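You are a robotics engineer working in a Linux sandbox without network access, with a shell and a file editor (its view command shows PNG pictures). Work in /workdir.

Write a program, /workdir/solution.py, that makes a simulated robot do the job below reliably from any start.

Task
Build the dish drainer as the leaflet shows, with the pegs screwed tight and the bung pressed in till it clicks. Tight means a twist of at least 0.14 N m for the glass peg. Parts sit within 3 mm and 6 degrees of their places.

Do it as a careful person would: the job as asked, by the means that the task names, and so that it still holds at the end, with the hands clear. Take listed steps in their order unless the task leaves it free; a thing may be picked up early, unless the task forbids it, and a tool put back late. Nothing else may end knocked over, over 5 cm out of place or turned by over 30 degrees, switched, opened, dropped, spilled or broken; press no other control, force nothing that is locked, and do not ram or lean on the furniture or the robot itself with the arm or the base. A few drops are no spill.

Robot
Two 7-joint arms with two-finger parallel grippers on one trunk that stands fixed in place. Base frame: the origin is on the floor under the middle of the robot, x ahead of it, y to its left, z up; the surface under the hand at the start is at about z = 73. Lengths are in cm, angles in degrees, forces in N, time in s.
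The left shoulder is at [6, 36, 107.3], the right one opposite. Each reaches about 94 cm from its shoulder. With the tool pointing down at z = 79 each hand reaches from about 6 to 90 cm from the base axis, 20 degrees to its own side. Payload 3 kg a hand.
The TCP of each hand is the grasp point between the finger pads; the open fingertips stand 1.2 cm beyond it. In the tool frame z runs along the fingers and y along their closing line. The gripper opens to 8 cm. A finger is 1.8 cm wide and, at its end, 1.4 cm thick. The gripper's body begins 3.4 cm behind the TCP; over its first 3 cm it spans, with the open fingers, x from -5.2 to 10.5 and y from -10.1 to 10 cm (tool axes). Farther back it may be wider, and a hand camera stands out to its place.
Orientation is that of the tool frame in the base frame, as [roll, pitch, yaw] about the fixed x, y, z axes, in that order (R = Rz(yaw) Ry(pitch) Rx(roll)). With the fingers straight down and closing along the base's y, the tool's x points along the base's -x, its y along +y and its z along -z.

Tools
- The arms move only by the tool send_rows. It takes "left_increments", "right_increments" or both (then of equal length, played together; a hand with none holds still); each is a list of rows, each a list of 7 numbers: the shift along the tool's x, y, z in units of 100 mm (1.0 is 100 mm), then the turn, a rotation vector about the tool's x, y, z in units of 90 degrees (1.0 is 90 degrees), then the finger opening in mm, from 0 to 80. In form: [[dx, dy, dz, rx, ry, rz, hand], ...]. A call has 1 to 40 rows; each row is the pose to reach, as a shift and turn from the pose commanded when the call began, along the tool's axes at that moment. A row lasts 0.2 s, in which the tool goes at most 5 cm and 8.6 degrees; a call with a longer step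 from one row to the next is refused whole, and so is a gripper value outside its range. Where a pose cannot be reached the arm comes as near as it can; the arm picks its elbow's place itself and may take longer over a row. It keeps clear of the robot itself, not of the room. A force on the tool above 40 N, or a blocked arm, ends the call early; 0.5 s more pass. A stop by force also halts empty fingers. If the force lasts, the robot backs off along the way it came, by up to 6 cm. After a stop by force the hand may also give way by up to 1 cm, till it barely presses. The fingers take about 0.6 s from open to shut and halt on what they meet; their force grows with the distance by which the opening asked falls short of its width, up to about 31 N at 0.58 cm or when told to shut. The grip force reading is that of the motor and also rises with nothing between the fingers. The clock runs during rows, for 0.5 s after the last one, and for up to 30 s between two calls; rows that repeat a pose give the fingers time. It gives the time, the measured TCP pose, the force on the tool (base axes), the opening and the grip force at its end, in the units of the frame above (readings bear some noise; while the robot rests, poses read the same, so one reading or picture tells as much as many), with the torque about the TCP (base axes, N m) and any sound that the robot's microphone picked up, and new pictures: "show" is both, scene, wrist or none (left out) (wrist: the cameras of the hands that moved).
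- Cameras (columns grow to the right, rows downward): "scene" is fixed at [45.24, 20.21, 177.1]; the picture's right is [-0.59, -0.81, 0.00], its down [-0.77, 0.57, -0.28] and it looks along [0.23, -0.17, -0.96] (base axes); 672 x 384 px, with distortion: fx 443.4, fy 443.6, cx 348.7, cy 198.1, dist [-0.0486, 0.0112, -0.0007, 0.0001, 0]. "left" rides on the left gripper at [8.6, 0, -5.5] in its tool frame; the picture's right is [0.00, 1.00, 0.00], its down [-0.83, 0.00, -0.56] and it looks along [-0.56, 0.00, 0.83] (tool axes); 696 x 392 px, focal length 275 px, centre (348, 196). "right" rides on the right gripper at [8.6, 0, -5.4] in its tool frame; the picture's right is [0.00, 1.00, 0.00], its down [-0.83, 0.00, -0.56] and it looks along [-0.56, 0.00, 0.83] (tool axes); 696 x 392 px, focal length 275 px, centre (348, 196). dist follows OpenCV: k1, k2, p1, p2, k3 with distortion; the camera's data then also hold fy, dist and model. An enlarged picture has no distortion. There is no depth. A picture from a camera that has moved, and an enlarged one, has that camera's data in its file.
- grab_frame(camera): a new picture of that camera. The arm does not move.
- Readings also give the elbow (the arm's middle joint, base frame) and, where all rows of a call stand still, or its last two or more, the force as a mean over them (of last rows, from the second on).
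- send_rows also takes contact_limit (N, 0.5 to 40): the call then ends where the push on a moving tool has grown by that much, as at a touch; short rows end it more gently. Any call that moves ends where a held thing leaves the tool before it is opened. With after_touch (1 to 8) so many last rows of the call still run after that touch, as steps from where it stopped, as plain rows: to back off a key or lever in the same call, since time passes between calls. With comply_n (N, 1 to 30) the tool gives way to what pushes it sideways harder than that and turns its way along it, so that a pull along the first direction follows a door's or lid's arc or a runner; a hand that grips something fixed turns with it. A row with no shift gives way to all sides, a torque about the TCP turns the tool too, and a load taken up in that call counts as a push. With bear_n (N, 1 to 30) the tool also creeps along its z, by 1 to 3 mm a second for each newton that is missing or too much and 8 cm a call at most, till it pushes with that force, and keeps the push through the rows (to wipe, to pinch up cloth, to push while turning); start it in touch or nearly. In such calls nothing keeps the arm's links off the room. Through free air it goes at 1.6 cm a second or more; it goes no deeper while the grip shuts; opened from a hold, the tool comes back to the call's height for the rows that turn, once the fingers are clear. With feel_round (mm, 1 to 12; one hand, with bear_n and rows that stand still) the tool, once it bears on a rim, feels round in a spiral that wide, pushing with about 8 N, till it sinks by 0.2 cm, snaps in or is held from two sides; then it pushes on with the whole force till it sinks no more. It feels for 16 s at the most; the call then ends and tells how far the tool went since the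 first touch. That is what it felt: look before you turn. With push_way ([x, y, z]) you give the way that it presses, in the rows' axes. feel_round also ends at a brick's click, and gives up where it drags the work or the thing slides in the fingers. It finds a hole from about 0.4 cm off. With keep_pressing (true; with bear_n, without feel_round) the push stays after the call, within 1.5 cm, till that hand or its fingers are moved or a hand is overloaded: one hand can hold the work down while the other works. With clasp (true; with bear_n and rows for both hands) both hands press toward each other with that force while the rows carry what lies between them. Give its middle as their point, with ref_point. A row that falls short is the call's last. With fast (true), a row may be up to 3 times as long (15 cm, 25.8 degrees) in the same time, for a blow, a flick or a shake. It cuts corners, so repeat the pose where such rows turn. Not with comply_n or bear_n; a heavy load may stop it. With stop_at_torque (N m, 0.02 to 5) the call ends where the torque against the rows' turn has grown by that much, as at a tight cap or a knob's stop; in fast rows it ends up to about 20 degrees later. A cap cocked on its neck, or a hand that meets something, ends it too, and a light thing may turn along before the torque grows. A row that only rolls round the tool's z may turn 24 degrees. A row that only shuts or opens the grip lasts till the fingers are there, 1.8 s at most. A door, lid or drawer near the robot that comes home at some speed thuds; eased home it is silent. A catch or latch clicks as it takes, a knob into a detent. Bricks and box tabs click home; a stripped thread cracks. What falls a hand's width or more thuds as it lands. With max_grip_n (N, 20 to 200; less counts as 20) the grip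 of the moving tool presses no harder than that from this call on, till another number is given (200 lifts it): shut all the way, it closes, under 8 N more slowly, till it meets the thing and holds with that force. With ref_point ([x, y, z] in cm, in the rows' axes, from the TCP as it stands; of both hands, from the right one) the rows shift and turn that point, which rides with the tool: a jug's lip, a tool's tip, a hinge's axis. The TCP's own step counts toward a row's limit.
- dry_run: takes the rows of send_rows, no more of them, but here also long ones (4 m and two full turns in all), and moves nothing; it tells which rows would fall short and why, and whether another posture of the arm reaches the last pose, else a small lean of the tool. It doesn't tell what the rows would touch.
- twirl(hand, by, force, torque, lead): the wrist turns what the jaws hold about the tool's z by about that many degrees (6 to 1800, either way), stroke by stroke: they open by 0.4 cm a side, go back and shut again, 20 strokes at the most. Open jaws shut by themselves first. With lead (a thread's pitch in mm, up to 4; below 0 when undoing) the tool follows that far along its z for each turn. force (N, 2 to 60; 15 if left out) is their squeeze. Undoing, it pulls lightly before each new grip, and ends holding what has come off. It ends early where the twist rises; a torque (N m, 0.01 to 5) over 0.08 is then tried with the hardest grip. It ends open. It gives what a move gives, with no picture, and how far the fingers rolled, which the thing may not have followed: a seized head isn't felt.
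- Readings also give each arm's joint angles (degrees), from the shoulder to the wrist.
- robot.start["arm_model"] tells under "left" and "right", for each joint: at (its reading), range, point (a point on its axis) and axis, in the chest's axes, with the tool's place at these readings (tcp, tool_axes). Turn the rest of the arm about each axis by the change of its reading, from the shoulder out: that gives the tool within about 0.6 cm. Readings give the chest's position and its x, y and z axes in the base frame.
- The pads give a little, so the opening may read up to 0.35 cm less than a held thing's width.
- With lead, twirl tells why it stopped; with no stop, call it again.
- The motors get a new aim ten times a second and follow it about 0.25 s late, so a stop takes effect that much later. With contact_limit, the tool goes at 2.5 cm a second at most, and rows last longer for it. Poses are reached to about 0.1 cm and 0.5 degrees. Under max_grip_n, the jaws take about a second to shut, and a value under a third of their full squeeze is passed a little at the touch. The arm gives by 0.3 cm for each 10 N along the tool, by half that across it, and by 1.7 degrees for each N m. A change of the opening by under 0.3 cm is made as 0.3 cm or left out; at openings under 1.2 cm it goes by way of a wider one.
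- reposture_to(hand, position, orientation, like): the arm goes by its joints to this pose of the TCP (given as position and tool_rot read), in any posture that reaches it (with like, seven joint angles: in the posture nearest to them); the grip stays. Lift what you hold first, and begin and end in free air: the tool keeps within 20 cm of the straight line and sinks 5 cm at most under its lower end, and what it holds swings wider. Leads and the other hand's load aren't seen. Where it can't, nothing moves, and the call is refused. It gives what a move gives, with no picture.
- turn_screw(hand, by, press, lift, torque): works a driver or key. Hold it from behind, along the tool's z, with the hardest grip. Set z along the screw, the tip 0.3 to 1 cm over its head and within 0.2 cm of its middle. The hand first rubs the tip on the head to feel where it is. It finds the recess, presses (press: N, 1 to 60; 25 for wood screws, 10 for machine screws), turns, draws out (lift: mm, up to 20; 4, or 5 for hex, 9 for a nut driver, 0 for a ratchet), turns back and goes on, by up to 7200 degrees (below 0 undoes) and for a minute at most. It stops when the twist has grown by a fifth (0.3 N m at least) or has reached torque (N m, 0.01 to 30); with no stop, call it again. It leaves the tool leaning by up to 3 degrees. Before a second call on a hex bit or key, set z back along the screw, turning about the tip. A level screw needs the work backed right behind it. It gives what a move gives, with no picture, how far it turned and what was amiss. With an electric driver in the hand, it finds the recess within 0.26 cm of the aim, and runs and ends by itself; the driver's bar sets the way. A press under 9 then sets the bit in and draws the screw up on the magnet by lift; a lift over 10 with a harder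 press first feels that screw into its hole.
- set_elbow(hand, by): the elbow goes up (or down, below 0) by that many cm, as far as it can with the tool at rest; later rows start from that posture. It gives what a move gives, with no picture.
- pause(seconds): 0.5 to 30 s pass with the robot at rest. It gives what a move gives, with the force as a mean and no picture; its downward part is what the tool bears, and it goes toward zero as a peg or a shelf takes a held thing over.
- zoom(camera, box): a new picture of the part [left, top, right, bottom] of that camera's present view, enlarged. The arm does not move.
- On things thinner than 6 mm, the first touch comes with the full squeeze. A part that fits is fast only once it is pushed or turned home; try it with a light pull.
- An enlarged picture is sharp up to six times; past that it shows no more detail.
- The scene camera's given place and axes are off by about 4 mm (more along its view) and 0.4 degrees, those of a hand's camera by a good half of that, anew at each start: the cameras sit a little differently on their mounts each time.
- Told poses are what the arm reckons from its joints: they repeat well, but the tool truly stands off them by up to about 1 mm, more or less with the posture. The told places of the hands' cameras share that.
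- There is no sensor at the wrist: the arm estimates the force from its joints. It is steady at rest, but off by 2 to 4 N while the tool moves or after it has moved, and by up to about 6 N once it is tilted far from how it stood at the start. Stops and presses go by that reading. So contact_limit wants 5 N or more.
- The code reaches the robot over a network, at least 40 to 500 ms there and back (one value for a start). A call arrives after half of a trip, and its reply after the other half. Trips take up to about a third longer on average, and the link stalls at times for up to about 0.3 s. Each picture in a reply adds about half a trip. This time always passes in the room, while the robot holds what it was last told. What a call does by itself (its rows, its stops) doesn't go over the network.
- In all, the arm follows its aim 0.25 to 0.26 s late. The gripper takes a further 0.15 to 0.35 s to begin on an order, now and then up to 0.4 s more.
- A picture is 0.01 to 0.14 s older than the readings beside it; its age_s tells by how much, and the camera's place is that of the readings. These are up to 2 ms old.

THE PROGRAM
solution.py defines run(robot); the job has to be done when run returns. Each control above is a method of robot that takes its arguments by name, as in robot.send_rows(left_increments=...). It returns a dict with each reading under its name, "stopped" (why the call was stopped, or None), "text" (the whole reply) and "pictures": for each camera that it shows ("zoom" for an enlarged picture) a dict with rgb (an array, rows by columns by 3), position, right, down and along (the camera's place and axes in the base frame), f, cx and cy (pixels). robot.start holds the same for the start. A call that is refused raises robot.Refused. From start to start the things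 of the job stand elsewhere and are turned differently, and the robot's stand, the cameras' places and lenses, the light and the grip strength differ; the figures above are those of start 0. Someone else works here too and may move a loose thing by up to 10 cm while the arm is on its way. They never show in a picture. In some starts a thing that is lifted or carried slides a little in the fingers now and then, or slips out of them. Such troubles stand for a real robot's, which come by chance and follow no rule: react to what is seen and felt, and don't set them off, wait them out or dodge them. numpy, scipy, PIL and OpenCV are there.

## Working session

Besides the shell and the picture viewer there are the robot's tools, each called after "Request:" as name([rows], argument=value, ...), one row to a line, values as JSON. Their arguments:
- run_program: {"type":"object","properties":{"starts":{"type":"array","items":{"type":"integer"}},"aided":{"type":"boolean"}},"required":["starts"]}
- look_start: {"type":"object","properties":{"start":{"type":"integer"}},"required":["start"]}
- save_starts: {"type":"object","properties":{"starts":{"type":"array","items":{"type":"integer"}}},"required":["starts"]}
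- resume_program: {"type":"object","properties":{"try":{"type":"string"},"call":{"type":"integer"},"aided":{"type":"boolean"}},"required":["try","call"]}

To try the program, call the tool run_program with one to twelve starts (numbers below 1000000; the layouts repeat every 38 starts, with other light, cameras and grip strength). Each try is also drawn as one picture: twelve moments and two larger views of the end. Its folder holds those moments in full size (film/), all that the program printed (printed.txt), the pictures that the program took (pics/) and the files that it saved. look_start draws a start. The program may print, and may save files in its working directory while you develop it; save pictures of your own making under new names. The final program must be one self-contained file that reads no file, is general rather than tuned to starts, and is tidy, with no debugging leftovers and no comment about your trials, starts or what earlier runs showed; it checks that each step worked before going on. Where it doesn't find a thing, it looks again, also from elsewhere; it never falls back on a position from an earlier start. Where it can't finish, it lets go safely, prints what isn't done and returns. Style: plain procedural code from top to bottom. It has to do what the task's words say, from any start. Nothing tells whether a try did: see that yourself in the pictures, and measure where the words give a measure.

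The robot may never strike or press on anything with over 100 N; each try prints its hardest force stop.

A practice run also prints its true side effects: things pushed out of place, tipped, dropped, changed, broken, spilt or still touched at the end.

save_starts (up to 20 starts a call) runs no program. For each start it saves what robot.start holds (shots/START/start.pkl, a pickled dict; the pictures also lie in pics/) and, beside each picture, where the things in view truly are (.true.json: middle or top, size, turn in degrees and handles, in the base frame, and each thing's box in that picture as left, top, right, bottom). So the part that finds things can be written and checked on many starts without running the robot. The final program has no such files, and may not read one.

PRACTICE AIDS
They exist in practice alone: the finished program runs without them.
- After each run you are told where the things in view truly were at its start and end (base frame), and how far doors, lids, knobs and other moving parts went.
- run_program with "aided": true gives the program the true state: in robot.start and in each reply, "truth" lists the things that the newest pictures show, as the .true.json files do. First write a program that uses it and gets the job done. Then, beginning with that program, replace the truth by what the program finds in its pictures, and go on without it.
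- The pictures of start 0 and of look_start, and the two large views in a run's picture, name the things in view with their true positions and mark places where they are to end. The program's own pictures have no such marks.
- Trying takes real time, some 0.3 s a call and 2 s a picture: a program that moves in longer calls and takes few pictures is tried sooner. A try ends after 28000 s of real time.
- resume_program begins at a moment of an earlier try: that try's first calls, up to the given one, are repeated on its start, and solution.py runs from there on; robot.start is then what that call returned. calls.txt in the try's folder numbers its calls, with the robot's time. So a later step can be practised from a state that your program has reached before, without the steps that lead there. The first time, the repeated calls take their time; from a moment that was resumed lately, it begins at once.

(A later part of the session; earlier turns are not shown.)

```bash
cd /workdir; cat src/60_handle.py src/80_run.py src/90_dbg.py src/91_dev.py efull.py e13.py
```

```text
# ---------------------------------------------------------------- taking and leaving

def in_front(view, part):
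    """The pieces of other parts that are nearer to the camera than this one."""
    distance = np.linalg.norm(centre_of(part) - eye(view)[:3, 3])
    return [piece for piece in silhouettes(part) if np.linalg.norm(piece.mean(0) - eye(view)[:3, 3]) < distance]


def holding(hand):
    """Whether the fingers are still as far apart as the part is wide; if not, the part counts as lost."""
    part = S["held"].get(hand)
    if part and reading(hand, "width") < max(part["width"] - 0.45, 0.15):
        note("LOST", part["kind"], S["reply"]["stopped"])  # dbg
        part.update(seen=tool(hand)[:3, 3] * (1, 1, 0) + UP * S["board"][2, 3], pose=None)
        del S["held"][hand]
    return hand in S["held"]


def back_off(hand, opening=None):
    """Draws the open fingers away from what they were round."""
    if opening is not None:
        grip(hand, opening)
    back = tool(hand) @ BACK
    send(hand, line(hand, tool(hand), back, 1.5) + line(hand, back, raised(back, 5)))


def take(part, leg, lift=3):
    """Looks at the part once more, grips it and lifts it. Returns whether the hand holds it."""
    hand, kind = leg["hand"], part["kind"]
    width, opening, deeper = leg["span"]
    bring_in(hand, raised(leg["take"] @ BACK, 5), opening)
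    view = look(hand, np.vstack(pieces_of(part)), 2.0)
    pivot = shift(*centre_of(part)) @ turn("z", heading(part["pose"][:3, 0]))
    spread = (0.5, 0.5, 0.02, 1.0 if kind == "hoop" else 0.2, 0.2, 3)
    pose, quality = fit(KIT[kind], part["pose"], [view], spread, 0.7, pivot, in_front(view, part))
    note("take", kind, hand, "q%.2f" % quality, as_six(inv(part["pose"]) @ pose), pose[:3, 3])  # dbg
    if quality < 0.5:
        part["pose"] = None
        return False
    moved, T = apart(kind, pose, part["pose"]), pose @ inv(part["pose"]) @ leg["take"]
    part["pose"], part["seen"] = pose, carry(pose, middle_of(kind))
    if moved > 0.8:
        return False
    move(hand, T @ BACK)
    move(hand, T @ shift(0, 0, deeper), step=0.3 if deeper else 0.5, contact_limit=8)
    if deeper:
        ease(hand)
    miss = as_six(inv(T) @ tool(hand))
    if np.linalg.norm(miss[:3] - (0, 0, deeper / 2)) < 0.45 and -0.35 < grip(hand, 0) - width < 0.25:
        S["held"][hand] = part
        part.update(in_hand=inv(leg["grip"] @ nudge(miss * (1, 0, 1, 0, 1, 0))), home=T @ inv(leg["grip"]))
        part.update(width=width, opening=opening)
        move(hand, raised(tool(hand), lift), step=0.8)
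        return holding(hand)
    back_off(hand, opening)
    part["pose"] = None
    return False


def check_grip(hand, view):
    """Finds from the view how the part now lies between the fingers: as it was taken, or slid.

    Returns whether it shows that clearly enough to be fitted."""
    part = S["held"][hand]
    shape, pose = KIT[part["kind"]], view["tool"] @ part["in_hand"]
    roll, pitch = {"hoop": (2, 1), "peg": (0.2, 0.2)}.get(part["kind"], (0.3, 1))
    found, quality = fit(shape, pose, [view], (0.04, 0.02, 0.04, roll, 0.6 * pitch, 0.3), 0.3, view["tool"])
    note("in hand", part["kind"], "q%.2f" % quality, as_six(inv(view["tool"]) @ found @ inv(part["in_hand"])))  # dbg
    for drop in (0, 0.6, 1.2) if quality < 0.9 else ():
        start = pose if not drop else view["tool"] @ shift(*-drop * view["tool"][2, :3] * (1, 0, 1)) @ part["in_hand"]
        slid, better = fit(shape, start, [view], (0.1, 0.02, 0.2, roll, 3 * pitch, 0.3), 0.7, view["tool"])
        note("   slid?", "q%.2f" % better, as_six(inv(view["tool"]) @ slid @ inv(part["in_hand"]))) if better > quality + 0.03 else 0  # dbg
        if better > quality + 0.12:
            found, quality = slid, better - 0.1
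    if quality > 0.35:
        part["in_hand"] = inv(view["tool"]) @ found
    return quality > (0.2 if part["kind"] == "bung" else 0.4)


def let_go(hand):
    part = S["held"].pop(hand)
    part["pose"] = tool(hand) @ part["in_hand"]
    part["seen"] = centre_of(part)
    if part["kind"] == "hoop":  # it comes to rest between the fingers before they open wide
        send(hand, [tool(hand)] * 5, 0.95)
    back_off(hand, part["opening"])


def set_down(hand, target):
    """Stands the held part on the table, at this pose."""
    part = S["held"][hand]
    travel(hand, raised(target, 3) @ inv(part["in_hand"]))
    if holding(hand):
        part["sure"] = check_grip(hand, snap(hand)) and part["kind"] != "bung"
        T = target @ inv(part["in_hand"])
        if move(hand, raised(T, 0.6), step=0.5, contact_limit=8):
            move(hand, raised(T, -0.15), step=0.15, contact_limit=6)
    if holding(hand):
        let_go(hand)
        part["pose"] = target


def put_back(hand):
    """Sets the held part down on a free spot of the table if the hand reaches one, else where it came from."""
    part, heights = S["held"][hand], surroundings()
    places = [T @ twin for T in lay_bys(part, heights) for twin in twins_of(part["kind"])]
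    tools = np.array([T @ inv(part["in_hand"]) for T in places + [part["home"]]])
    costs = strain(hand, tools) + 20 * (1 + tools[:, 2, 2])
    costs[room(hand, tools, hand_points(part["opening"]), heights) < 0.1] = np.inf
    costs[-1] = 20
    set_down(hand, tools[np.argmin(costs)] @ part["in_hand"])


def drag(part):
    """Lays the fingertips on a part that is hemmed in and draws it to where it can be gripped, if there is a way."""
    kind, heights, options = part["kind"], surroundings(part), []
    points = carry(part["pose"], filling(kind))
    crest = points[points[:, 2] > points[:, 2].max() - 0.25]
    top = crest[np.argmin(np.linalg.norm(crest - crest.mean(0), axis=1))] + 1.2 * UP
    tools = np.array([facing(top, yaw, lean) for yaw in range(-180, 180, 15) for lean in (0, -20, 20)])
    bare = surroundings(part, grow=0)
    for way in circle(3.0, 0, 12):
        before, after = headroom(bare, points), min(headroom(bare, points + share * way) for share in (0.5, 1))
        if after > min(before, 0) - 0.2:
            effort = np.min(access(kind, shift(*way) @ part["pose"], heights)[0])
            for hand in HANDS:
                free = np.minimum(*[room(hand, T, hand_points(0), heights) for T in (tools, shift(*way) @ tools)])
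                costs = strain(hand, tools) + 30 * (1 + tools[:, 2, 2]) + np.where(free < 0.2, np.inf, 0)
                options.append((effort + costs.min(), hand, tools[costs.argmin()], way))
    cost, hand, T, way = min(options, key=lambda option: option[0], default=(np.inf,) * 4)
    note("drag", kind, cost, hand, way)  # dbg
    if cost < np.inf:
        T = shift(*-0.2 * way) @ T
        bring_in(hand, raised(T, 4), 0.0)
        move(hand, raised(T, 0.8))
        lower(hand, T[2, 3] - 0.3)
        send(hand, line(hand, tool(hand), shift(*way) @ tool(hand), 0.25), bear_n=5)
        back_off(hand)
        part.update(seen=centre_of(part) + way / 2, sure=False)
    return cost < np.inf


def bring(part, pose):
    """Fetches the part and sets it down at this pose. Returns whether it was let go there."""
    got = fetch([part], pose)
    if got:
        set_down(*got)
    return bool(got) and part["pose"] is not None


def hang_up(hoop):
    """Lays the bar of a fallen hoop across the holder's rim, where it swings upright. Returns whether that was done."""
    holder = next(part for part in S["parts"] if part["kind"] == "holder")
    heights = surroundings(holder, grow=45)
    spots = [S["board"] @ shift(-25, y, -BOARD_THICKNESS) @ turn("z", 90) for y in (0, 12, -12)]
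    spot = min(spots, key=lambda T: round(float(level_at(heights, T[:3, 3]))))
    rim = spot @ shift(0, 0, 9.25) @ turn("z", 90)
    flat = [rim @ turn("x", tilt) @ shift(0, 0, -8.23) for tilt in (90, -90)]
    legs = [route(hoop, T, surroundings(hoop)) for T in flat]
    if not any(legs):
        return False
    if holder["pose"] is None or apart("holder", holder["pose"], spot) > 0.5:
        if not bring(holder, spot):
            return False
    if bring(hoop, flat[np.argmin([leg["cost"] if leg else np.inf for leg in legs])]):
        hoop.update(seen=carry(rim, (0, 0, -4)), sure=False)
    return True


def clear_way(part):
    """Moves aside the loose part that most hinders the hand at this one. Returns whether there was one."""
    def effort(*gone):
        return np.min(access(part["kind"], part["pose"], surroundings(part, *gone))[0] + grips_of(part["kind"])[2])

    def distance(neighbour):
        return np.linalg.norm(centre_of(neighbour) - centre_of(part))

    loose = [p for p in standing(part) if not p["fitted"] and p["kind"] not in SLOTS and distance(p) < 16]
    if effort() < np.inf or effort(*loose) == np.inf:
        return False
    for neighbour in sorted(loose, key=lambda p: (effort(p), distance(p))):
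        leg = route(neighbour, None, surroundings(neighbour))
        note("clear way", neighbour["kind"], centre_of(neighbour), leg is not None)  # dbg
        if leg:
            if take(neighbour, leg):
                set_down(leg["hand"], leg["leave"] @ inv(leg["grip"]))
            return True
    return False


def in_the_way(part):
    """Whether the part lies on the base or in front of it."""
    x, y, _ = carry(inv(S["base"]), centre_of(part))
    return x < 12 and abs(y) < 19


def fetch(parts, goal):
    """Gets one of these like parts into a hand that can fit it. Returns the hand and the part's pose to be, or None."""
    kind, missing = parts[0]["kind"], set()
    for _ in range(14):
        for k, part in enumerate(parts):
            if part["pose"] is not None and not part["sure"]:
                inspect(part)
            if part["pose"] is None and k not in missing and not locate(part):
                missing.add(k)
        loose = [part for part in parts if part["pose"] is not None]
        if not loose:
            return None
        direct = [route(part, goal, surroundings(part), False) for part in loose]
        costs = [(leg["cost"] if leg else 99) - 200 * in_the_way(part) for part, leg in zip(loose, direct)]
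        for part in [loose[k] for k in np.argsort(costs, kind="stable")]:
            leg = route(part, goal, surroundings(part))
            if leg or in_the_way(part):
                break
        if leg:
            note("leg", kind, leg["hand"], "%.1f" % leg["cost"], leg["last"], lean_and_yaw(leg["hand"], leg["take"]), lean_and_yaw(leg["hand"], leg["leave"]))  # dbg
        if not leg:
            fallen = kind == "hoop" and part["pose"][2, 2] < 0.7 < goal[2, 2]
            if not (fallen and hang_up(part) or clear_way(part) or drag(part)):
                return None
        elif take(part, leg):
            if leg["last"]:
                return leg["hand"], leg["leave"] @ inv(leg["grip"])
            set_down(leg["hand"], leg["leave"] @ inv(leg["grip"]))
    return None


def steps():
    """The leaflet's steps: each part's kind and its pose in the base's frame as it is put in."""
    middle = np.mean(STUD_Y)
    return ([("rail", shift(x, middle, BOSS_TOP) @ turn("z", 90)) for x in (STUD_X, -STUD_X)]
            + [("peg", shift(x, y, RAIL_TOP + THREAD)) for x in (STUD_X, -STUD_X) for y in STUD_Y]
            + [("hoop", shift(0, middle + y, RAIL_TOP - FITS["hoop"][0])) for y in HOOP_HOLES]
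            + [("bung", shift(*DRAIN[:2], DRAIN[2] - FITS["bung"][0])), ("holder", shift(*FRAME, TRAY_FLOOR)),
               ("divider", shift(*FRAME, TRAY_FLOOR + 0.4) @ turn("z", 90))])


def build(to_do):
    """Works the steps off the list. Returns what stopped it, or None."""
    if not get_ready():
        return "the base was not found"
    checkpoint("ready")  # dbg
    draw_nearer()
    while to_do:
        kind, goal = to_do[0]
        if not install(kind, goal):
            return f"the next {kind} could not be found or fitted"
        to_do.pop(0)
        if kind == "hoop":
            hoops_upright()
        note("STEP", 13 - len(to_do), kind); checkpoint("s%d" % (13 - len(to_do)))  # dbg
    return None if hoops_upright() else "a hoop still leans"


def clear_hands():
    for hand in HANDS:
        if holding(hand):
            put_back(hand)
        park(hand)


def run(robot):
    wake(robot)
    to_do = steps()
    try:
        trouble = build(to_do)
    except robot.Refused as refusal:
        trouble = f"a move was refused: {refusal}"
    if trouble:
        print(f"Not finished: {trouble}. Still to fit: {', '.join(kind for kind, _ in to_do) or 'nothing'}.")
    else:
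        print("The dish drainer is built.")
    clear_hands()
import os, pickle, time, traceback  # dbg
np.set_printoptions(precision=2, suppress=True, linewidth=220)  # dbg
def note(*a):  # dbg
    if S.get("logfile") == "-": return print(*a)  # dbg
    with open(S.get("logfile", "log.txt"), "a") as f: print(S.get("reply", {}).get("time_s", ""), "#%d" % S.get("calls", 0), *a, file=f)  # dbg
def draw(view, pairs, T):  # dbg
    im = view.setdefault("dbg", np.ascontiguousarray(np.clip(view["rgb"] * 190 / S["white"][view["hand"]][1], 0, 255).astype(np.uint8)[:, :, ::-1]))  # dbg
    for p, r in zip(project(view, carry(T, pairs[0])), misses(view, pairs, T)):  # dbg
        cv2.circle(im, (int(round(p[0])), int(round(p[1]))), 1, (0, 255, 0) if abs(r) < 1.5 else (0, 0, 255), -1)  # dbg
    if "tag" in view: cv2.imwrite(view["tag"] + ".jpg", im)  # dbg
def keep(view):  # dbg
    S["calls"] = S.get("calls", 0) + 1; S["pics"] = S.get("pics", 2) + 1  # dbg
    view["tag"] = "d%04d" % S["calls"]; note("pic", view["hand"], view["tag"], "f%.0f" % view["f"], "w", view["width"])  # dbg
def told(hand, n, options, A):  # dbg
    S["calls"] = S.get("calls", 0) + 1; r = S["reply"]; T = tool(hand)  # dbg
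    more = " | ".join(l for l in r["text"].split("\n") if not l.startswith(("left_", "right_", "chest", "time_s", "stops so far", "force stops so", "hardest press")) and "joints allow" not in l)  # dbg
    if isinstance(options, dict): options = " ".join("%s=%s" % (k[:7], v) for k, v in options.items() if k != "push_way")  # dbg
    note("  ", hand[0], n, T[:3, 3], "y%.0f t%.0f" % (heading(-T[:3, 0]), angle(-UP, T[:3, 2])), "e", T[:3, 3] - A[:3, 3], Rotation.from_matrix(T[:3, :3] @ A[:3, :3].T).as_rotvec(degrees=True).round(1), "F", reading(hand, "contact_force"), "T", reading(hand, "torque"), "w", reading(hand, "width"), "q", np.r_[reading(hand, "joint angles"), reading(hand, "elbow")].round(0).astype(int), options or "", more)  # dbg
def checkpoint(name):  # dbg
    note("CHECKPOINT", name, "call", S["calls"])  # dbg
    pickle.dump({k: v for k, v in S.items() if k not in ("robot", "reply", "grips")}, open("cp_%s.pkl" % name, "wb"))  # dbg
def restore(robot, blob):  # dbg
    import base64, zlib  # dbg
    S.update(pickle.loads(zlib.decompress(base64.b64decode(blob))), robot=robot, reply=robot.start, grips={})  # dbg
_run=run
def run(robot):
    try: _run(robot)
    except Exception:
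        note(traceback.format_exc()); print(traceback.format_exc()[-200:])
# drop experiment: parts are let go on their way, to see where they land and whether they are recovered
DROPS = {"rail": 0, "peg": 1, "hoop": 2, "bung": 1, "holder": 1, "divider": 1}
NAMES = {"rail": "rail", "peg": "peg", "hoop": "hoop", "bung": "bung", "holder": "holder", "divider": "divider"}
_take, _send, _screw, _draw, _locate = take, send, screw, draw_nearer, locate
def take(part, leg, lift=3):
    ok = _take(part, leg, lift)
    S["drop"] = None
    if ok and lift and not part.get("dropped") and S["step"] in S["plan"] and part["kind"] == S["kind"]:
        S["plan"].remove(S["step"]); S["drop"] = S["rng"].uniform(*{"peg": (25, 48), "hoop": (11, 32), "divider": (12, 40)}[part["kind"]]); part["dropped"] = True
    return ok
def send(hand, poses, opening=None, **options):
    if S.get("drop") is None or hand not in S["held"] or not poses:
        return _send(hand, poses, opening, **options)
    way = np.cumsum(np.linalg.norm(np.diff([T[:3, 3] for T in [tool(hand)] + poses], axis=0), axis=1))
    i = min(int(np.searchsorted(way, S["drop"])), max(len(poses) - 4, 0), 16); part = S["held"][hand]; start = tool(hand)
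    rows = [list(as_six(inv(start) @ T) / (10, 10, 10, 90, 90, 90)) + [0 if k < i - 1 else min(80, 10 * part["width"] + 25)] for k, T in enumerate(poses[:i + 3])]
    S["reply"] = S["robot"].send_rows(**{hand + "_increments": rows}); told(hand, len(rows), "DROP", start)
    note("DROP", part["kind"], "at %.1f" % S["drop"], poses[i][:3, 3]); S["drop"] = None
    _send(hand, [raised(tool(hand), 3)]); grip(hand, 0); S["just"] = part["kind"]
    return False
def locate(part):
    if S.pop("just", None): checkpoint("d%d" % S["calls"])
    S["located"] = S.get("located", 0) + 1
    if S["located"] > 14: return False
    places = [(x, y, 0) for x in (0, -24) for y in (-30, 0, 30)]
    last = carry(inv(S["board"]), part["seen"] if part["seen"] is not None else S["board"][:3, 3]) * (1, 1, 0)
    for place in [last] + sorted(places, key=lambda place: np.linalg.norm(place - last))[:2]:
        part["pose"] = None; survey(None, place); truth_note(part["kind"])
        if part["pose"] is not None and inspect(part): return True
    return False
def truth_note(k):
    known = [centre_of(p) for p in standing() if p["fitted"]] + [carry(S["board"] @ T, middle_of(k)) for T in SLOTS.get(k, [])]
    note("TRUTH", k, [(t["centre"], t["yaw"], t["tilt"]) for t in S.get("truth", []) if k in t["name"] and (t["tilt"] > 6 or all(np.linalg.norm(c - t["centre"]) > 0.8 for c in known)) and (k != "peg" or t["tilt"] > 6)])
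_inspect = inspect
def inspect(part):
    ok = _inspect(part); truth_note(part["kind"]); return ok
def screw(hand):
    S["reply"] = S["robot"].twirl(hand=hand, by=100, force=15, torque=TIGHT, lead=1); told(hand, 0, "twirl", tool(hand))
    S["screws"] = S.get("screws", 0) + 1
    return True
class Spy:
    def __init__(s, r): s.r = r
    def __getattr__(s, n): return getattr(s.r, n)
    def zoom(s, **k):
        r = s.r.zoom(**k); t = r.get("truth") or []
        t = t.get("things", t) if isinstance(t, dict) else t
        if isinstance(t, dict): t = sum([v.get("things", v) if isinstance(v, dict) else v for v in t.values()], [])
        S["truth"] = t
        import json; open("truth.txt", "a").write(json.dumps([S.get("calls", 0) + 1, t]) + "\n")
        return r
def run(robot):
    try:
        wake(robot); S["robot"] = Spy(robot); get_ready(); checkpoint("ready"); draw_nearer()
        rng = S["rng"] = np.random.default_rng(int(S["base"][0, 3] * 1000) + 7)
        S["plan"] = [int(rng.integers(2, 6))] + [int(x) for x in 6 + rng.permutation(5)[:2]] + [13]
        bad = []
        for n, (kind, goal) in enumerate(steps()):
            S["step"], S["kind"] = n, kind
            if kind == "bung": continue
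            try: ok = install(kind, goal)
            except Exception: ok = False; note(traceback.format_exc())
            note("STEP", n, kind, ok); checkpoint("s%d" % n)
            if not ok: bad.append(kind); clear_hands()
            if not ok and kind in ("rail", "holder"): break
        print(bad); clear_hands()
    except Exception:
        note(traceback.format_exc()); print(traceback.format_exc()[-200:])
```

```bash
cd /workdir; cat src/70_fit.py
```

```text
# ---------------------------------------------------------------- fitting

# how deep each part goes into its place, how far short of that it may seem to stay, and the push that ends it
FITS = {"rail": (STUD_TOP - BOSS_TOP, 0.3, 12), "peg": (0.5, 0.3, 0), "hoop": (1.4, 0.35, 10),
        "bung": (0.8, 0.65, 27), "holder": (1.15, 0.45, 0), "divider": (8.6, 0.5, 0)}
THREAD, PITCH, TIGHT = 0.4, 0.1, 0.25  # a peg's travel on its stud; the twist asked, with a margin, in N m


def base_moved(base):
    for part in S["parts"]:
        if part["fitted"]:
            part["pose"] = base @ inv(S["base"]) @ part["pose"]
    S["base"] = base


def seek_base(hand):
    """Looks for the base from above. Returns whether it was found."""
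    for yaw, distance in ((0, 36), (40, 42), (-40, 42)):
        bring_in(hand, viewpoint(hand, S["base"][:3, 3], distance, yaw * side_of(hand), 8))
        base = find_base(snap(hand))
        if base is not None:
            base_moved(base)
            return True
    return False


def follow_base(view, hiding):
    """Corrects the base's pose from a view at close range. Returns whether it was where it was thought to be."""
    base, quality = fit(BASE, S["base"], [view], (0.1, 0.1, 0.02, 0, 0, 0.2), 0.45, None, silhouettes() + hiding)
    note("base q%.2f" % quality, as_six(inv(S["base"]) @ base), as_six(inv(S["board"]) @ base))  # dbg
    if quality > 0.6:
        base_moved(base)
    return quality > 0.6


def socket(kind, view, hiding):
    """The base's pose as told by the edges right at the place for this kind of part, and how well they show."""
    hosts = [part for part in standing() if part["fitted"]
             and part["kind"] == {"peg": "rail", "hoop": "rail", "divider": "holder"}.get(kind)]
    rims = {"bung": [DRAIN_RIM], "holder": [FRAME_RIM]}.get(kind, []) + [
        (carry(inv(S["base"]) @ part["pose"], rim), way, material)
        for part in hosts for rim, way, material in KIT[part["kind"]]["rims"]]
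    pivot = S["base"] @ shift(*np.vstack([rim for rim, _, _ in rims] or [UP]).mean(0))
    base, quality = fit({"pieces": [], "rims": rims}, S["base"], [view], (0.06, 0.06, 0, 0, 0, 0.1), 0.3, pivot,
                        silhouettes(*hosts) + hiding)
    note("socket q%.2f" % quality, as_six(inv(pivot) @ base @ inv(S["base"]) @ pivot))  # dbg
    return base if quality > 0.5 else S["base"], quality


def sight(hand, goal, height):
    """Hovers over the goal and looks at the held part and the base. Returns the tool pose that fits the part."""
    for sought in (False, True):
        part = S["held"][hand]
        travel(hand, raised(S["base"] @ goal, height) @ inv(part["in_hand"]))
        if not holding(hand):
            return None
        view = snap(hand)
        if not check_grip(hand, view):
            return None
        hiding = pieces_of(dict(part, pose=view["tool"] @ part["in_hand"]))
        there = follow_base(view, hiding)
        base, quality = socket(part["kind"], view, hiding)
        if there or sought or quality > 0.8:
            return base @ goal @ inv(part["in_hand"])
        if not seek_base(hand) or not holding(hand):
            break
    return None


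def line_up(hand, T):
    """Brings the held part, with the tool at T, as near to its place as the arm allows."""
    part = S["held"].get(hand)
    corners = carry(part["in_hand"], corners_of(part["kind"])) if part else np.zeros((1, 3))
    for _ in range(3):
        move(hand, T, step=1.0)
        if np.linalg.norm((carry(T, corners) - carry(tool(hand), corners))[:, :2], axis=1).max() < 0.08:
            break


def wiggle(hand, T, phase):
    """Bears lightly on the held part and stirs it about the place of T, so that it finds its way in."""
    here = shift(*(T - tool(hand))[:2, 3] / 2, 0) @ tool(hand)
    poses = []
    for k in range(1, 25):
        radius, a = 0.28 * np.sin(np.pi * k / 24), k + phase
        poses.append(shift(radius * np.cos(a), radius * np.sin(a), 0) @ here @ turn("z", 2.5 * radius * np.sin(1.7 * a)))
    send(hand, poses, bear_n=6, push_way=[float(x) for x in -tool(hand)[2, :3]])
    ease(hand)


def lower(hand, level):
    """Goes down a little past this level, or till the held part meets something."""
    way = tool(hand)[2, 3] - level + 0.4
    move(hand, raised(tool(hand), -way), step=0.15 if way < 5 else 0.25, contact_limit=7)


def corner_first(hand, T):
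    """Dips a corner of the holder into the frame, slides it into the frame's corner, and lets the rest follow."""
    corner = shift(*carry(T @ S["held"][hand]["in_hand"], (0, 0, 0))) @ S["base"] @ shift(-4.2, 2.8, 0)
    corner[:3, 3] -= S["base"][:3, 3]
    tilt = nudge([0, 0, 0, -4, -3, 0])

    def held(inward, height, lean):
        return corner @ shift(inward, -inward, height) @ lean @ inv(corner) @ T

    depth = FITS["holder"][0]
    line_up(hand, held(0.35, depth + 0.3, tilt))
    lower(hand, held(0, depth - 0.35, tilt)[2, 3])
    height = tool(hand)[2, 3] - held(0, 0, tilt)[2, 3]
    note("insert corner dipped %.2f" % (depth - height))  # dbg
    move(hand, held(-0.25, height + 0.03, tilt), step=0.15, contact_limit=10)
    lower(hand, held(0, 0.4, tilt)[2, 3])
    height = tool(hand)[2, 3] - held(0, 0, tilt)[2, 3]
    note("insert corner dipped %.2f" % (depth - height))  # dbg
    move(hand, held(-0.1, height + 0.1, UPRIGHT), step=0.2, contact_limit=10)


def insert(hand, goal):
    """Lowers the held part into its place, stirring it where it catches. Returns whether it went in."""
    kind = S["held"][hand]["kind"]
    depth, slack, force = FITS[kind]
    clicks = S["clicks"]
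    for _ in range(3):
        T = sight(hand, goal, depth + 1.5)
        if T is None:
            return False

        def short():
            return tool(hand)[2, 3] - T[2, 3]

        if kind == "holder":
            corner_first(hand, T)
        else:
            line_up(hand, raised(T, depth + 0.3))
        for phase in range(4):
            if phase:
                wiggle(hand, T, 2 * phase)
                note("insert wiggled", "short %.2f" % short())  # dbg
            if short() > (slack if phase else 0) and (phase == 0 or kind in ("rail", "divider")):
                lower(hand, T[2, 3])
            note("insert", kind, "short %.2f" % short(), "of", depth)  # dbg
            if force and (short() < slack or kind == "bung"):
                push(hand, force, max(short(), 0))
                note("insert pushed", "short %.2f" % short(), S["clicks"])  # dbg
            if not holding(hand):
                return False
            if short() < slack or S["clicks"] > clicks or (kind == "bung" and phase == 2):
                return True
        move(hand, raised(T, depth + 1.5), step=0.8)
        if not holding(hand):
            return False
    return False


def press_home(hand, part):
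    """Presses on the bung with the closed fingertips. Returns whether it clicked or went all the way down."""
    clicks, top = S["clicks"], carry(part["pose"], (0, 0, 2.2 + 1.15))
    tools = np.array([facing(top, yaw, lean) for yaw in range(-180, 180, 10) for lean in (0, -8, 8)])
    free = room(hand, tools, hand_points(0), surroundings(part))
    T = tools[np.argmin(strain(hand, tools) + 10 * np.maximum(0.7 - free, 0) + 100 * (1 + tools[:, 2, 2]))]
    travel(hand, raised(T, 2.5), 0.0)
    for force in (31, 36):
        if S["clicks"] == clicks:
            line_up(hand, raised(T, 1.1))
            push(hand, force, 1.1)
    short = tool(hand)[2, 3] - T[2, 3]
    note("pressed home", "short %.2f" % short, S["clicks"] - clicks)  # dbg
    back_off(hand)
    return S["clicks"] > clicks or abs(short) < 0.18


def screw(hand):
    """Turns the peg between the fingers till it is tight. Returns whether the twist rose to what was asked."""
    for _ in range(4):
        S["reply"] = S["robot"].twirl(hand=hand, by=1800, force=15, torque=TIGHT, lead=10 * PITCH)
        told(hand, 0, "twirl", tool(hand))  # dbg
        why = S["reply"]["stopped"] or ""
        slip = re.search(r"at about ([\d.]+) N m", why)
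        if "torque asked" in why or (slip and float(slip[1]) > 0.7 * TIGHT):
            return True
        if "nothing" in why:
            break
    return False


def screw_again(peg):
    """Grips a peg anew where it stands on its stud and turns it on. Returns whether it is tight."""
    place = inv(S["base"]) @ peg["pose"]
    for _ in range(3):
        leg = route(peg, peg["pose"], surroundings(peg), False)
        if leg is None:
            break
        tight = take(peg, leg, 0) and screw(leg["hand"])
        if leg["hand"] in S["held"]:
            let_go(leg["hand"])
        peg["pose"] = S["base"] @ place
        if tight:
            return True
        seek_base(leg["hand"])
    return False


def as_seen(part, views, proud=0.0):
    """The pose of a part in its place as the views show it, sunk or leaning, and how well it shows."""
    kind, place = part["kind"], raised(part["pose"], proud)
    sunk = [carry(place, np.minimum(corners, (99, 99, FITS[kind][0]))) for corners, _ in KIT[kind]["pieces"]
            if kind in ("hoop", "divider") and corners[:, 2].min() < FITS[kind][0]]
    spread = (0.03, 0.03, 0.2, 1.5, 0.2, 0.3) if kind == "hoop" else (0.03, 0.03, 0.2, 0.5, 0.5, 0.5)
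    pose, quality = fit(KIT[kind], place, views, spread, 0.8, place, in_front(views[0], part) + sunk)
    note("in place", kind, "q%.2f" % quality, as_six(inv(place) @ pose))  # dbg
    return pose, quality


def in_place(part, hand, proud=0.0):
    """Looks whether the part sits in its place: at once, and in doubt again from several sides."""
    def sits(views):
        pose, quality = as_seen(part, views, proud)
        off = as_six(inv(part["pose"]) @ pose)
        return quality > 0.5 and np.hypot(*off[:2]) < 0.4 and off[2] < proud + 0.3 and np.linalg.norm(off[3:]) < 6

    view = snap(hand)
    follow_base(view, [])
    if sits([view]):
        return True
    seek_base(hand)
    return sum(sits([view]) for view in look_around(centre_of(part), 24, 9, hand)) > 1


def install(kind, goal):
    """Fetches a part of this kind and fits it at the goal, a pose in the base's frame. Returns whether it sits."""
    parts = [part for part in S["parts"] if part["kind"] == kind and not part["fitted"]]
    for _ in range(5):
        got = fetch(parts, S["base"] @ goal)
        if got is None:
            return False
        hand, turned = got[0], inv(S["base"]) @ got[1]
        part, clicks = S["held"][hand], S["clicks"]
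        if insert(hand, turned):
            tight = kind == "peg" and screw(hand)
            let_go(hand)
            part["pose"], part["fitted"] = S["base"] @ raised(turned, -THREAD * (kind == "peg")), True
            if tight or S["clicks"] > clicks:
                in_place(part, hand)  # dbg
                return True
            if in_place(part, hand, {"peg": 0.25, "bung": 0.55}.get(kind, 0)):
                if kind == "peg":
                    return screw_again(part)
                if kind != "bung" or press_home(hand, part):
                    return True
            part["pose"], part["fitted"] = None, False
        elif holding(hand):
            put_back(hand)
    return False


def straighten(hoop, pose):
    """Sets the fingers astride a leaning hoop and slowly pushes its top till it stands upright in its holes."""
    costs, tools = access("hoop", hoop["pose"], surroundings(hoop))
    h, g = np.unravel_index(np.argmin(costs + grips_of("hoop")[2]), costs.shape)
    hand, upright = HANDS[h], raised(tools[h, g], 0.2)
    aside = (pose @ inv(hoop["pose"]) @ upright - upright)[:3, 3] * (1, 1, 0)
    leaning = shift(*aside) @ upright
    bring_in(hand, raised(leaning, 4), 1.25)
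    line_up(hand, raised(leaning, 1.6))
    if move(hand, leaning, step=0.3, contact_limit=6) or tool(hand)[2, 3] < leaning[2, 3] + 0.3:
        move(hand, shift(*-0.2 * unit(aside)) @ upright, step=0.1)
        move(hand, upright, step=0.1)
    back_off(hand)


def hoops_upright():
    """Looks along the fitted hoops and straightens those that lean. Returns whether all stand upright."""
    hoops = [part for part in S["parts"] if part["kind"] == "hoop" and part["fitted"]]
    for attempt in range(5):
        target = np.mean([centre_of(hoop) for hoop in hoops], 0)
        views = [viewpoint(hand, target, 26, heading(S["base"][:3, 0]), 8) for hand in HANDS]
        h = np.argmin([strain(hand, T) + 2 * (hand == "right") for hand, T in zip(HANDS, views)])
        bring_in(HANDS[h], views[h], 8.0)
        view = snap(HANDS[h])
        follow_base(view, [])
        seen = [(hoop, *as_seen(hoop, [view])) for hoop in hoops]
        leaning = [(hoop, pose) for hoop, pose, quality in seen if quality > 0.5 and angle(pose[:3, 2], UP) > 1.9]
        if not leaning or attempt == 4:
            return not leaning
        for hoop, pose in leaning:
            straighten(hoop, pose)


def draw_nearer():
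    """Pulls the base a little toward the robot if a stud lies too far off for an upright hand."""
    def out_of_reach(by):
        tops = [carry(S["base"], (STUD_X - by, y, RAIL_TOP + 7.7)) for y in STUD_Y]
        return any(min(strain(hand, facing(top)) for hand in HANDS) > 1.2 for top in tops)

    by = next((by for by in np.arange(0, 4.6, 0.3) if not out_of_reach(by)), 4.6)
    if by:
        behind_rim = S["base"] @ facing((-7.4, 0, TRAY_FLOOR + 1.5))
        hand = min(HANDS, key=lambda h: strain(h, behind_rim))
        bring_in(hand, raised(behind_rim, 4), 5.0)
        move(hand, behind_rim, step=0.5, contact_limit=7)
        move(hand, tool(hand) @ shift(by + 0.7, 0, 0), step=0.4, contact_limit=20)
        move(hand, tool(hand) @ shift(-0.5, 0, 0))
        back_off(hand)
        base_moved(S["base"] @ shift(-by, 0, 0))
        seek_base(hand)


def get_ready():
    """Finds the base, learns how the cameras sit and notes where the parts lie. Returns whether that went well."""
    S["board"] = S["base"] = shift(70, 0, 74)
    S["parts"] = [{"kind": kind, "pose": None, "seen": None, "fitted": False, "sure": False}
                  for kind in KIT for _ in range(KIT[kind]["count"])]
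    move("left", facing((53, 43, 103)))
    move("right", facing((54, -5, 110)))
    base = find_base(snap("right"))
    if base is not None:
        S["base"] = base
    elif not seek_base("right"):
        return False
    S["board"], S["mapped"], bases = S["base"], True, []
    for hand in ("right", "left"):
        base, quality = learn_camera(hand)
        if quality < 0.9 and seek_base(hand):
            base, quality = learn_camera(hand)
        if quality < 0.6:
            return False
        bases.append(as_six(base) * (1, 1, 1, 0, 0, 1))
        S["board"] = S["base"] = nudge(np.mean(bases, 0))
        survey(hand, (1, 28 * side_of(hand), 0))
    for part in S["parts"]:
        part["sure"] = part["kind"] != "bung"
    return True
```

```bash
cd /workdir; cat ev2.sh; for s in 0 2 5; do echo "=== $s"; grep -nE "DROP |TRUTH|STEP|drag|find (hoop|divider|peg)|leg " runs/018_start$s/log.txt | grep -vE "^\S+ #\S+ +[lr] " | cut -c1-190 | awk '/DROP/{p=1} p' | grep -vE "leg (peg|rail)|STEP [0-9]+ (rail|peg) True" | head -48; done
```

```text
#!/bin/bash
# ev2.sh RUN_startS FROM TO : recovery events
awk -v a=$2 -v b=$3 '{n=substr($2,2)+0; if (n>=a && n<=b) print}' runs/$1/log.txt | grep -E "DROP [a-z]|TRUTH|find |leg |take |drag|clear way|STEP|Error|LOST|in hand" | grep -v " 0.90$" | sed -E 's/ +/ /g; s/\[ /[/g; s/ \]/]/g; s/-0\. /0 /g; s/0\.([ ]|\])/0\1/g; s/, /,/g' | cut -d' ' -f2- | cut -c1-${4:-125}
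=== 0
203:250.6 #130 DROP peg at 27.7 [ 68.1  -15.49  87.57]
214:258.3 #138 find peg 1.60 [ 68.98 -19.81  78.27] [0. 0. 1.] yaw 158.1
215:258.3 #138 TRUTH peg []
223:269.3 #145 find peg 2.06 [ 68.97 -19.88  78.27] [-0.  0.  1.] yaw 164.7
224:269.3 #145 TRUTH peg []
274:322.9 #174 leg hoop left 4.2 True [79.53 33.01 82.98 -0.    0.    0.    0.12] [71.54 -3.87 84.81  0.   -0.    0.   -0.11]
284:337.2 #182 DROP hoop at 23.9 [75.06 12.52 92.96]
295:346.1 #190 find hoop 1.39 [77.11 14.14 78.59] [ 0.06 -0.03  1.  ] yaw 8.1
296:346.1 #190 TRUTH hoop [([77.1, 14.1, 78.7], -82.0, 4)]
304:358.8 #197 find hoop 1.68 [77.12 14.14 78.6 ] [ 0.06 -0.03  1.  ] yaw -171.9
305:358.8 #197 TRUTH hoop [([77.1, 14.1, 78.7], -82.0, 4)]
306:358.8 #197 drag hoop inf inf inf
307:358.8 #197 STEP 6 hoop False
310:366.4 #198 drag hoop inf inf inf
311:366.4 #198 STEP 7 hoop False
313:366.4 #198 drag hoop inf inf inf
314:366.4 #198 STEP 8 hoop False
316:366.4 #198 drag hoop inf inf inf
317:366.4 #198 STEP 9 hoop False
319:366.4 #198 drag hoop inf inf inf
320:366.4 #198 STEP 10 hoop False
322:366.4 #198 leg holder left 10.1 False [61.25 32.18 82.37 -0.   -0.    0.   60.9 ] [51.48 -1.41 81.37  0.   -0.    0.    0.  ]
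337:391.6 #210 leg holder right 5.3 True [51.48 -1.41 81.37  0.   -0.    0.   -0.  ] [ 74.35 -12.95  83.08   0.    -0.     0.    -0.11]
365:419.4 #228 STEP 12 holder True
367:419.4 #228 leg divider right 7.6 True [ 64.14  21.38  84.16   0.13 -15.     0.     0.49] [ 74.05 -12.59  85.27  -0.05 -15.     0.    -0.18]
376:432.1 #235 DROP divider at 38.2 [72.96 -8.35 98.04]
387:440.1 #243 find divider 0.90
388:440.1 #243 TRUTH divider [([74.6, -6.5, 79.7], -104.0, 15)]
395:450.2 #249 find divider 0.90
396:450.2 #249 TRUTH divider [([74.6, -6.5, 79.7], -104.0, 15)]
405:462.9 #257 find divider 0.90
406:462.9 #257 TRUTH divider [([74.6, -6.5, 79.7], -104.0, 15)]
407:462.9 #257 STEP 13 divider False
=== 2
198:292.3 #131 DROP peg at 37.1 [ 58.45 -11.77  83.65]
209:302.3 #139 find peg 1.53 [ 59.23 -11.47  73.82] [-0.18  0.98  0.  ] yaw 10.6
210:302.3 #139 TRUTH peg [([59.2, -11.4, 73.9], 11.0, 90)]
217:314.4 #145 find peg 1.78 [ 59.28 -11.47  73.7 ] [-0.19  0.98  0.01] yaw -171.4
218:314.4 #145 TRUTH peg [([59.2, -11.4, 73.9], 11.0, 90)]
348:497.9 #235 leg hoop left 5.1 True [84.34 37.86 83.02  0.   -7.5   0.    0.01] [72.42  0.29 84.67  0.05 -7.5   0.    0.41]
374:529.2 #252 STEP 6 hoop True
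376:529.2 #252 leg hoop left 5.1 True [84.33 34.68 83.02  0.01 -7.5   0.    0.05] [72.5   3.64 84.62  0.04 -7.5   0.    0.33]
400:557.3 #267 STEP 7 hoop True
402:557.3 #267 leg hoop left 5.2 True [84.32 31.48 83.01  0.   -7.5   0.    0.01] [72.48  6.83 84.62  0.04 -7.5   0.    0.29]
427:587.2 #283 STEP 8 hoop True
429:587.2 #283 leg hoop left 5.2 True [84.31 25.11 83.03 -0.01 -7.5   0.   -0.1 ] [72.5  10.05 84.63  0.03 -7.5   0.    0.23]
438:600.1 #290 DROP hoop at 27.9 [72.49 10.05 88.92]
449:609.8 #298 find hoop 0.90
450:609.8 #298 TRUTH hoop [([75.2, 10.5, 76.4], -67.0, 69)]
457:623.1 #304 find hoop 1.00 [75.16 10.45 76.48] [ 0.36 -0.86  0.35] yaw 22.8
458:623.1 #304 TRUTH hoop [([75.2, 10.5, 76.4], -67.0, 69)]
466:638.7 #311 find hoop 1.00 [75.18 10.46 76.41] [ 0.36 -0.85  0.37] yaw 23.0
467:638.7 #311 TRUTH hoop [([75.2, 10.5, 76.4], -67.0, 69)]
468:638.7 #311 drag hoop inf left [3. 0. 0.]
469:638.7 #311 STEP 9 hoop False
472:650.2 #312 drag hoop inf left [3. 0. 0.]
473:650.2 #312 STEP 10 hoop False
475:650.2 #312 leg holder left 8.5 True [70.08 38.52 82.29 13.16 -7.2   0.   61.33] [ 75.36  -8.62  82.89   0.06 -15.     0.     0.23]
505:683.6 #332 STEP 12 holder True
507:683.6 #332 leg divider left 8.3 True [69.26 26.3  84.09 -0.18 15.    0.    0.68] [  75.22   -8.48   85.08    0.04  -15.      0.   -179.86]
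516:699.3 #339 DROP divider at 36.2 [72.13  9.6  96.42]
527:708.7 #347 find divider 0.90
528:708.7 #347 TRUTH divider [([73.8, 10.8, 76.6], 90.0, 68)]
535:719.8 #353 find divider 0.90
536:719.8 #353 TRUTH divider [([73.8, 10.8, 76.6], 90.0, 68)]
543:730.7 #359 find divider 0.90
544:730.7 #359 TRUTH divider [([73.8, 10.8, 76.6], 90.0, 68)]
545:730.7 #359 STEP 13 divider False
=== 5
175:217.4 #111 DROP peg at 39.7 [72.67 -9.97 95.28]
186:225.8 #119 find peg 0.90
187:225.8 #119 TRUTH peg [([72.6, -5.5, 78.5], -149.0, 90)]
194:234.6 #125 find peg 0.90
195:234.6 #125 TRUTH peg [([72.6, -5.5, 78.5], -149.0, 90)]
203:244.9 #132 find peg 0.90
204:244.9 #132 TRUTH peg [([72.6, -5.5, 78.5], -149.0, 90)]
237:280.0 #154 find peg 0.90
238:280.0 #154 TRUTH peg [([72.5, -5.6, 78.5], -149.0, 90)]
245:289.2 #160 find peg 0.90
246:289.2 #160 TRUTH peg [([72.5, -5.6, 78.5], -149.0, 90)]
254:300.4 #167 find peg 0.90
255:300.4 #167 TRUTH peg [([72.5, -5.6, 78.5], -149.0, 90)]
287:335.9 #188 find peg 0.90
288:335.9 #188 TRUTH peg [([72.5, -5.6, 78.5], -149.0, 90)]
295:344.9 #194 find peg 0.90
296:344.9 #194 TRUTH peg [([72.5, -5.6, 78.5], -149.0, 90)]
304:356.0 #201 find peg 0.90
305:356.0 #201 TRUTH peg [([72.5, -5.6, 78.5], -149.0, 90)]
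306:356.0 #201 STEP 5 peg False
309:360.6 #202 leg hoop left 4.3 True [74.38 27.84 83.21 -0.    0.    0.    0.08] [66.47 -9.68 84.77 -0.   -0.    0.    0.11]
335:387.4 #219 STEP 6 hoop True
337:387.4 #219 leg hoop left 4.3 True [74.39 24.66 83.21 -0.    0.    0.    0.1 ] [66.32 -6.74 84.84 -0.   -0.    0.    0.1 ]
346:398.7 #226 DROP hoop at 23.9 [69.4   5.01 93.2 ]
358:410.8 #235 find peg 0.90
359:410.8 #235 find hoop 1.11 [72.55  9.51 75.85] [ 0.09  1.   -0.01] yaw 174.9
360:410.8 #235 TRUTH hoop [([72.3, 9.4, 76.0], -5.0, 90)]
369:428.3 #243 find hoop 1.39 [72.22  9.33 76.21] [ 0.08  1.   -0.01] yaw 175.2
370:428.3 #243 TRUTH hoop [([72.3, 9.4, 76.0], -5.0, 90)]
371:428.3 #243 drag hoop inf left [-0. -3.  0.]
372:428.3 #243 STEP 7 hoop False
376:438.5 #245 drag hoop inf left [-0. -3.  0.]
377:438.5 #245 STEP 8 hoop False
379:438.5 #245 drag hoop inf left [-0. -3.  0.]
380:438.5 #245 STEP 9 hoop False
382:438.5 #245 drag hoop inf left [-0. -3.  0.]
383:438.5 #245 STEP 10 hoop False
385:438.5 #245 leg holder left 11.4 False [ 62.33  33.44  82.37 -10.56  -0.8    0.    65.23] [46.53 -6.55 81.47 -0.   -0.    0.    0.  ]
401:464.1 #258 leg holder right 6.1 True [46.53 -6.55 81.47 -0.   -0.    0.    0.  ] [ 69.17 -19.01  83.11  -0.    -0.     0.     0.1 ]
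431:493.6 #278 STEP 12 holder True
433:493.6 #278 leg divider right 4.4 True [59.19 16.26 84.27 -0.    0.    0.    0.09] [ 69.01 -18.65  85.29  -0.    -0.     0.     0.06]
442:505.2 #285 DROP divider at 27.4 [64.74 -3.15 96.43]
453:513.6 #293 find peg 0.90
454:513.6 #293 find divider 0.90
455:513.6 #293 TRUTH divider [([67.8, 1.3, 76.7], -90.0, 68)]
462:524.9 #299 find peg 0.90
463:524.9 #299 find divider 0.90
464:524.9 #299 TRUTH divider [([67.8, 1.3, 76.7], -90.0, 68)]
```

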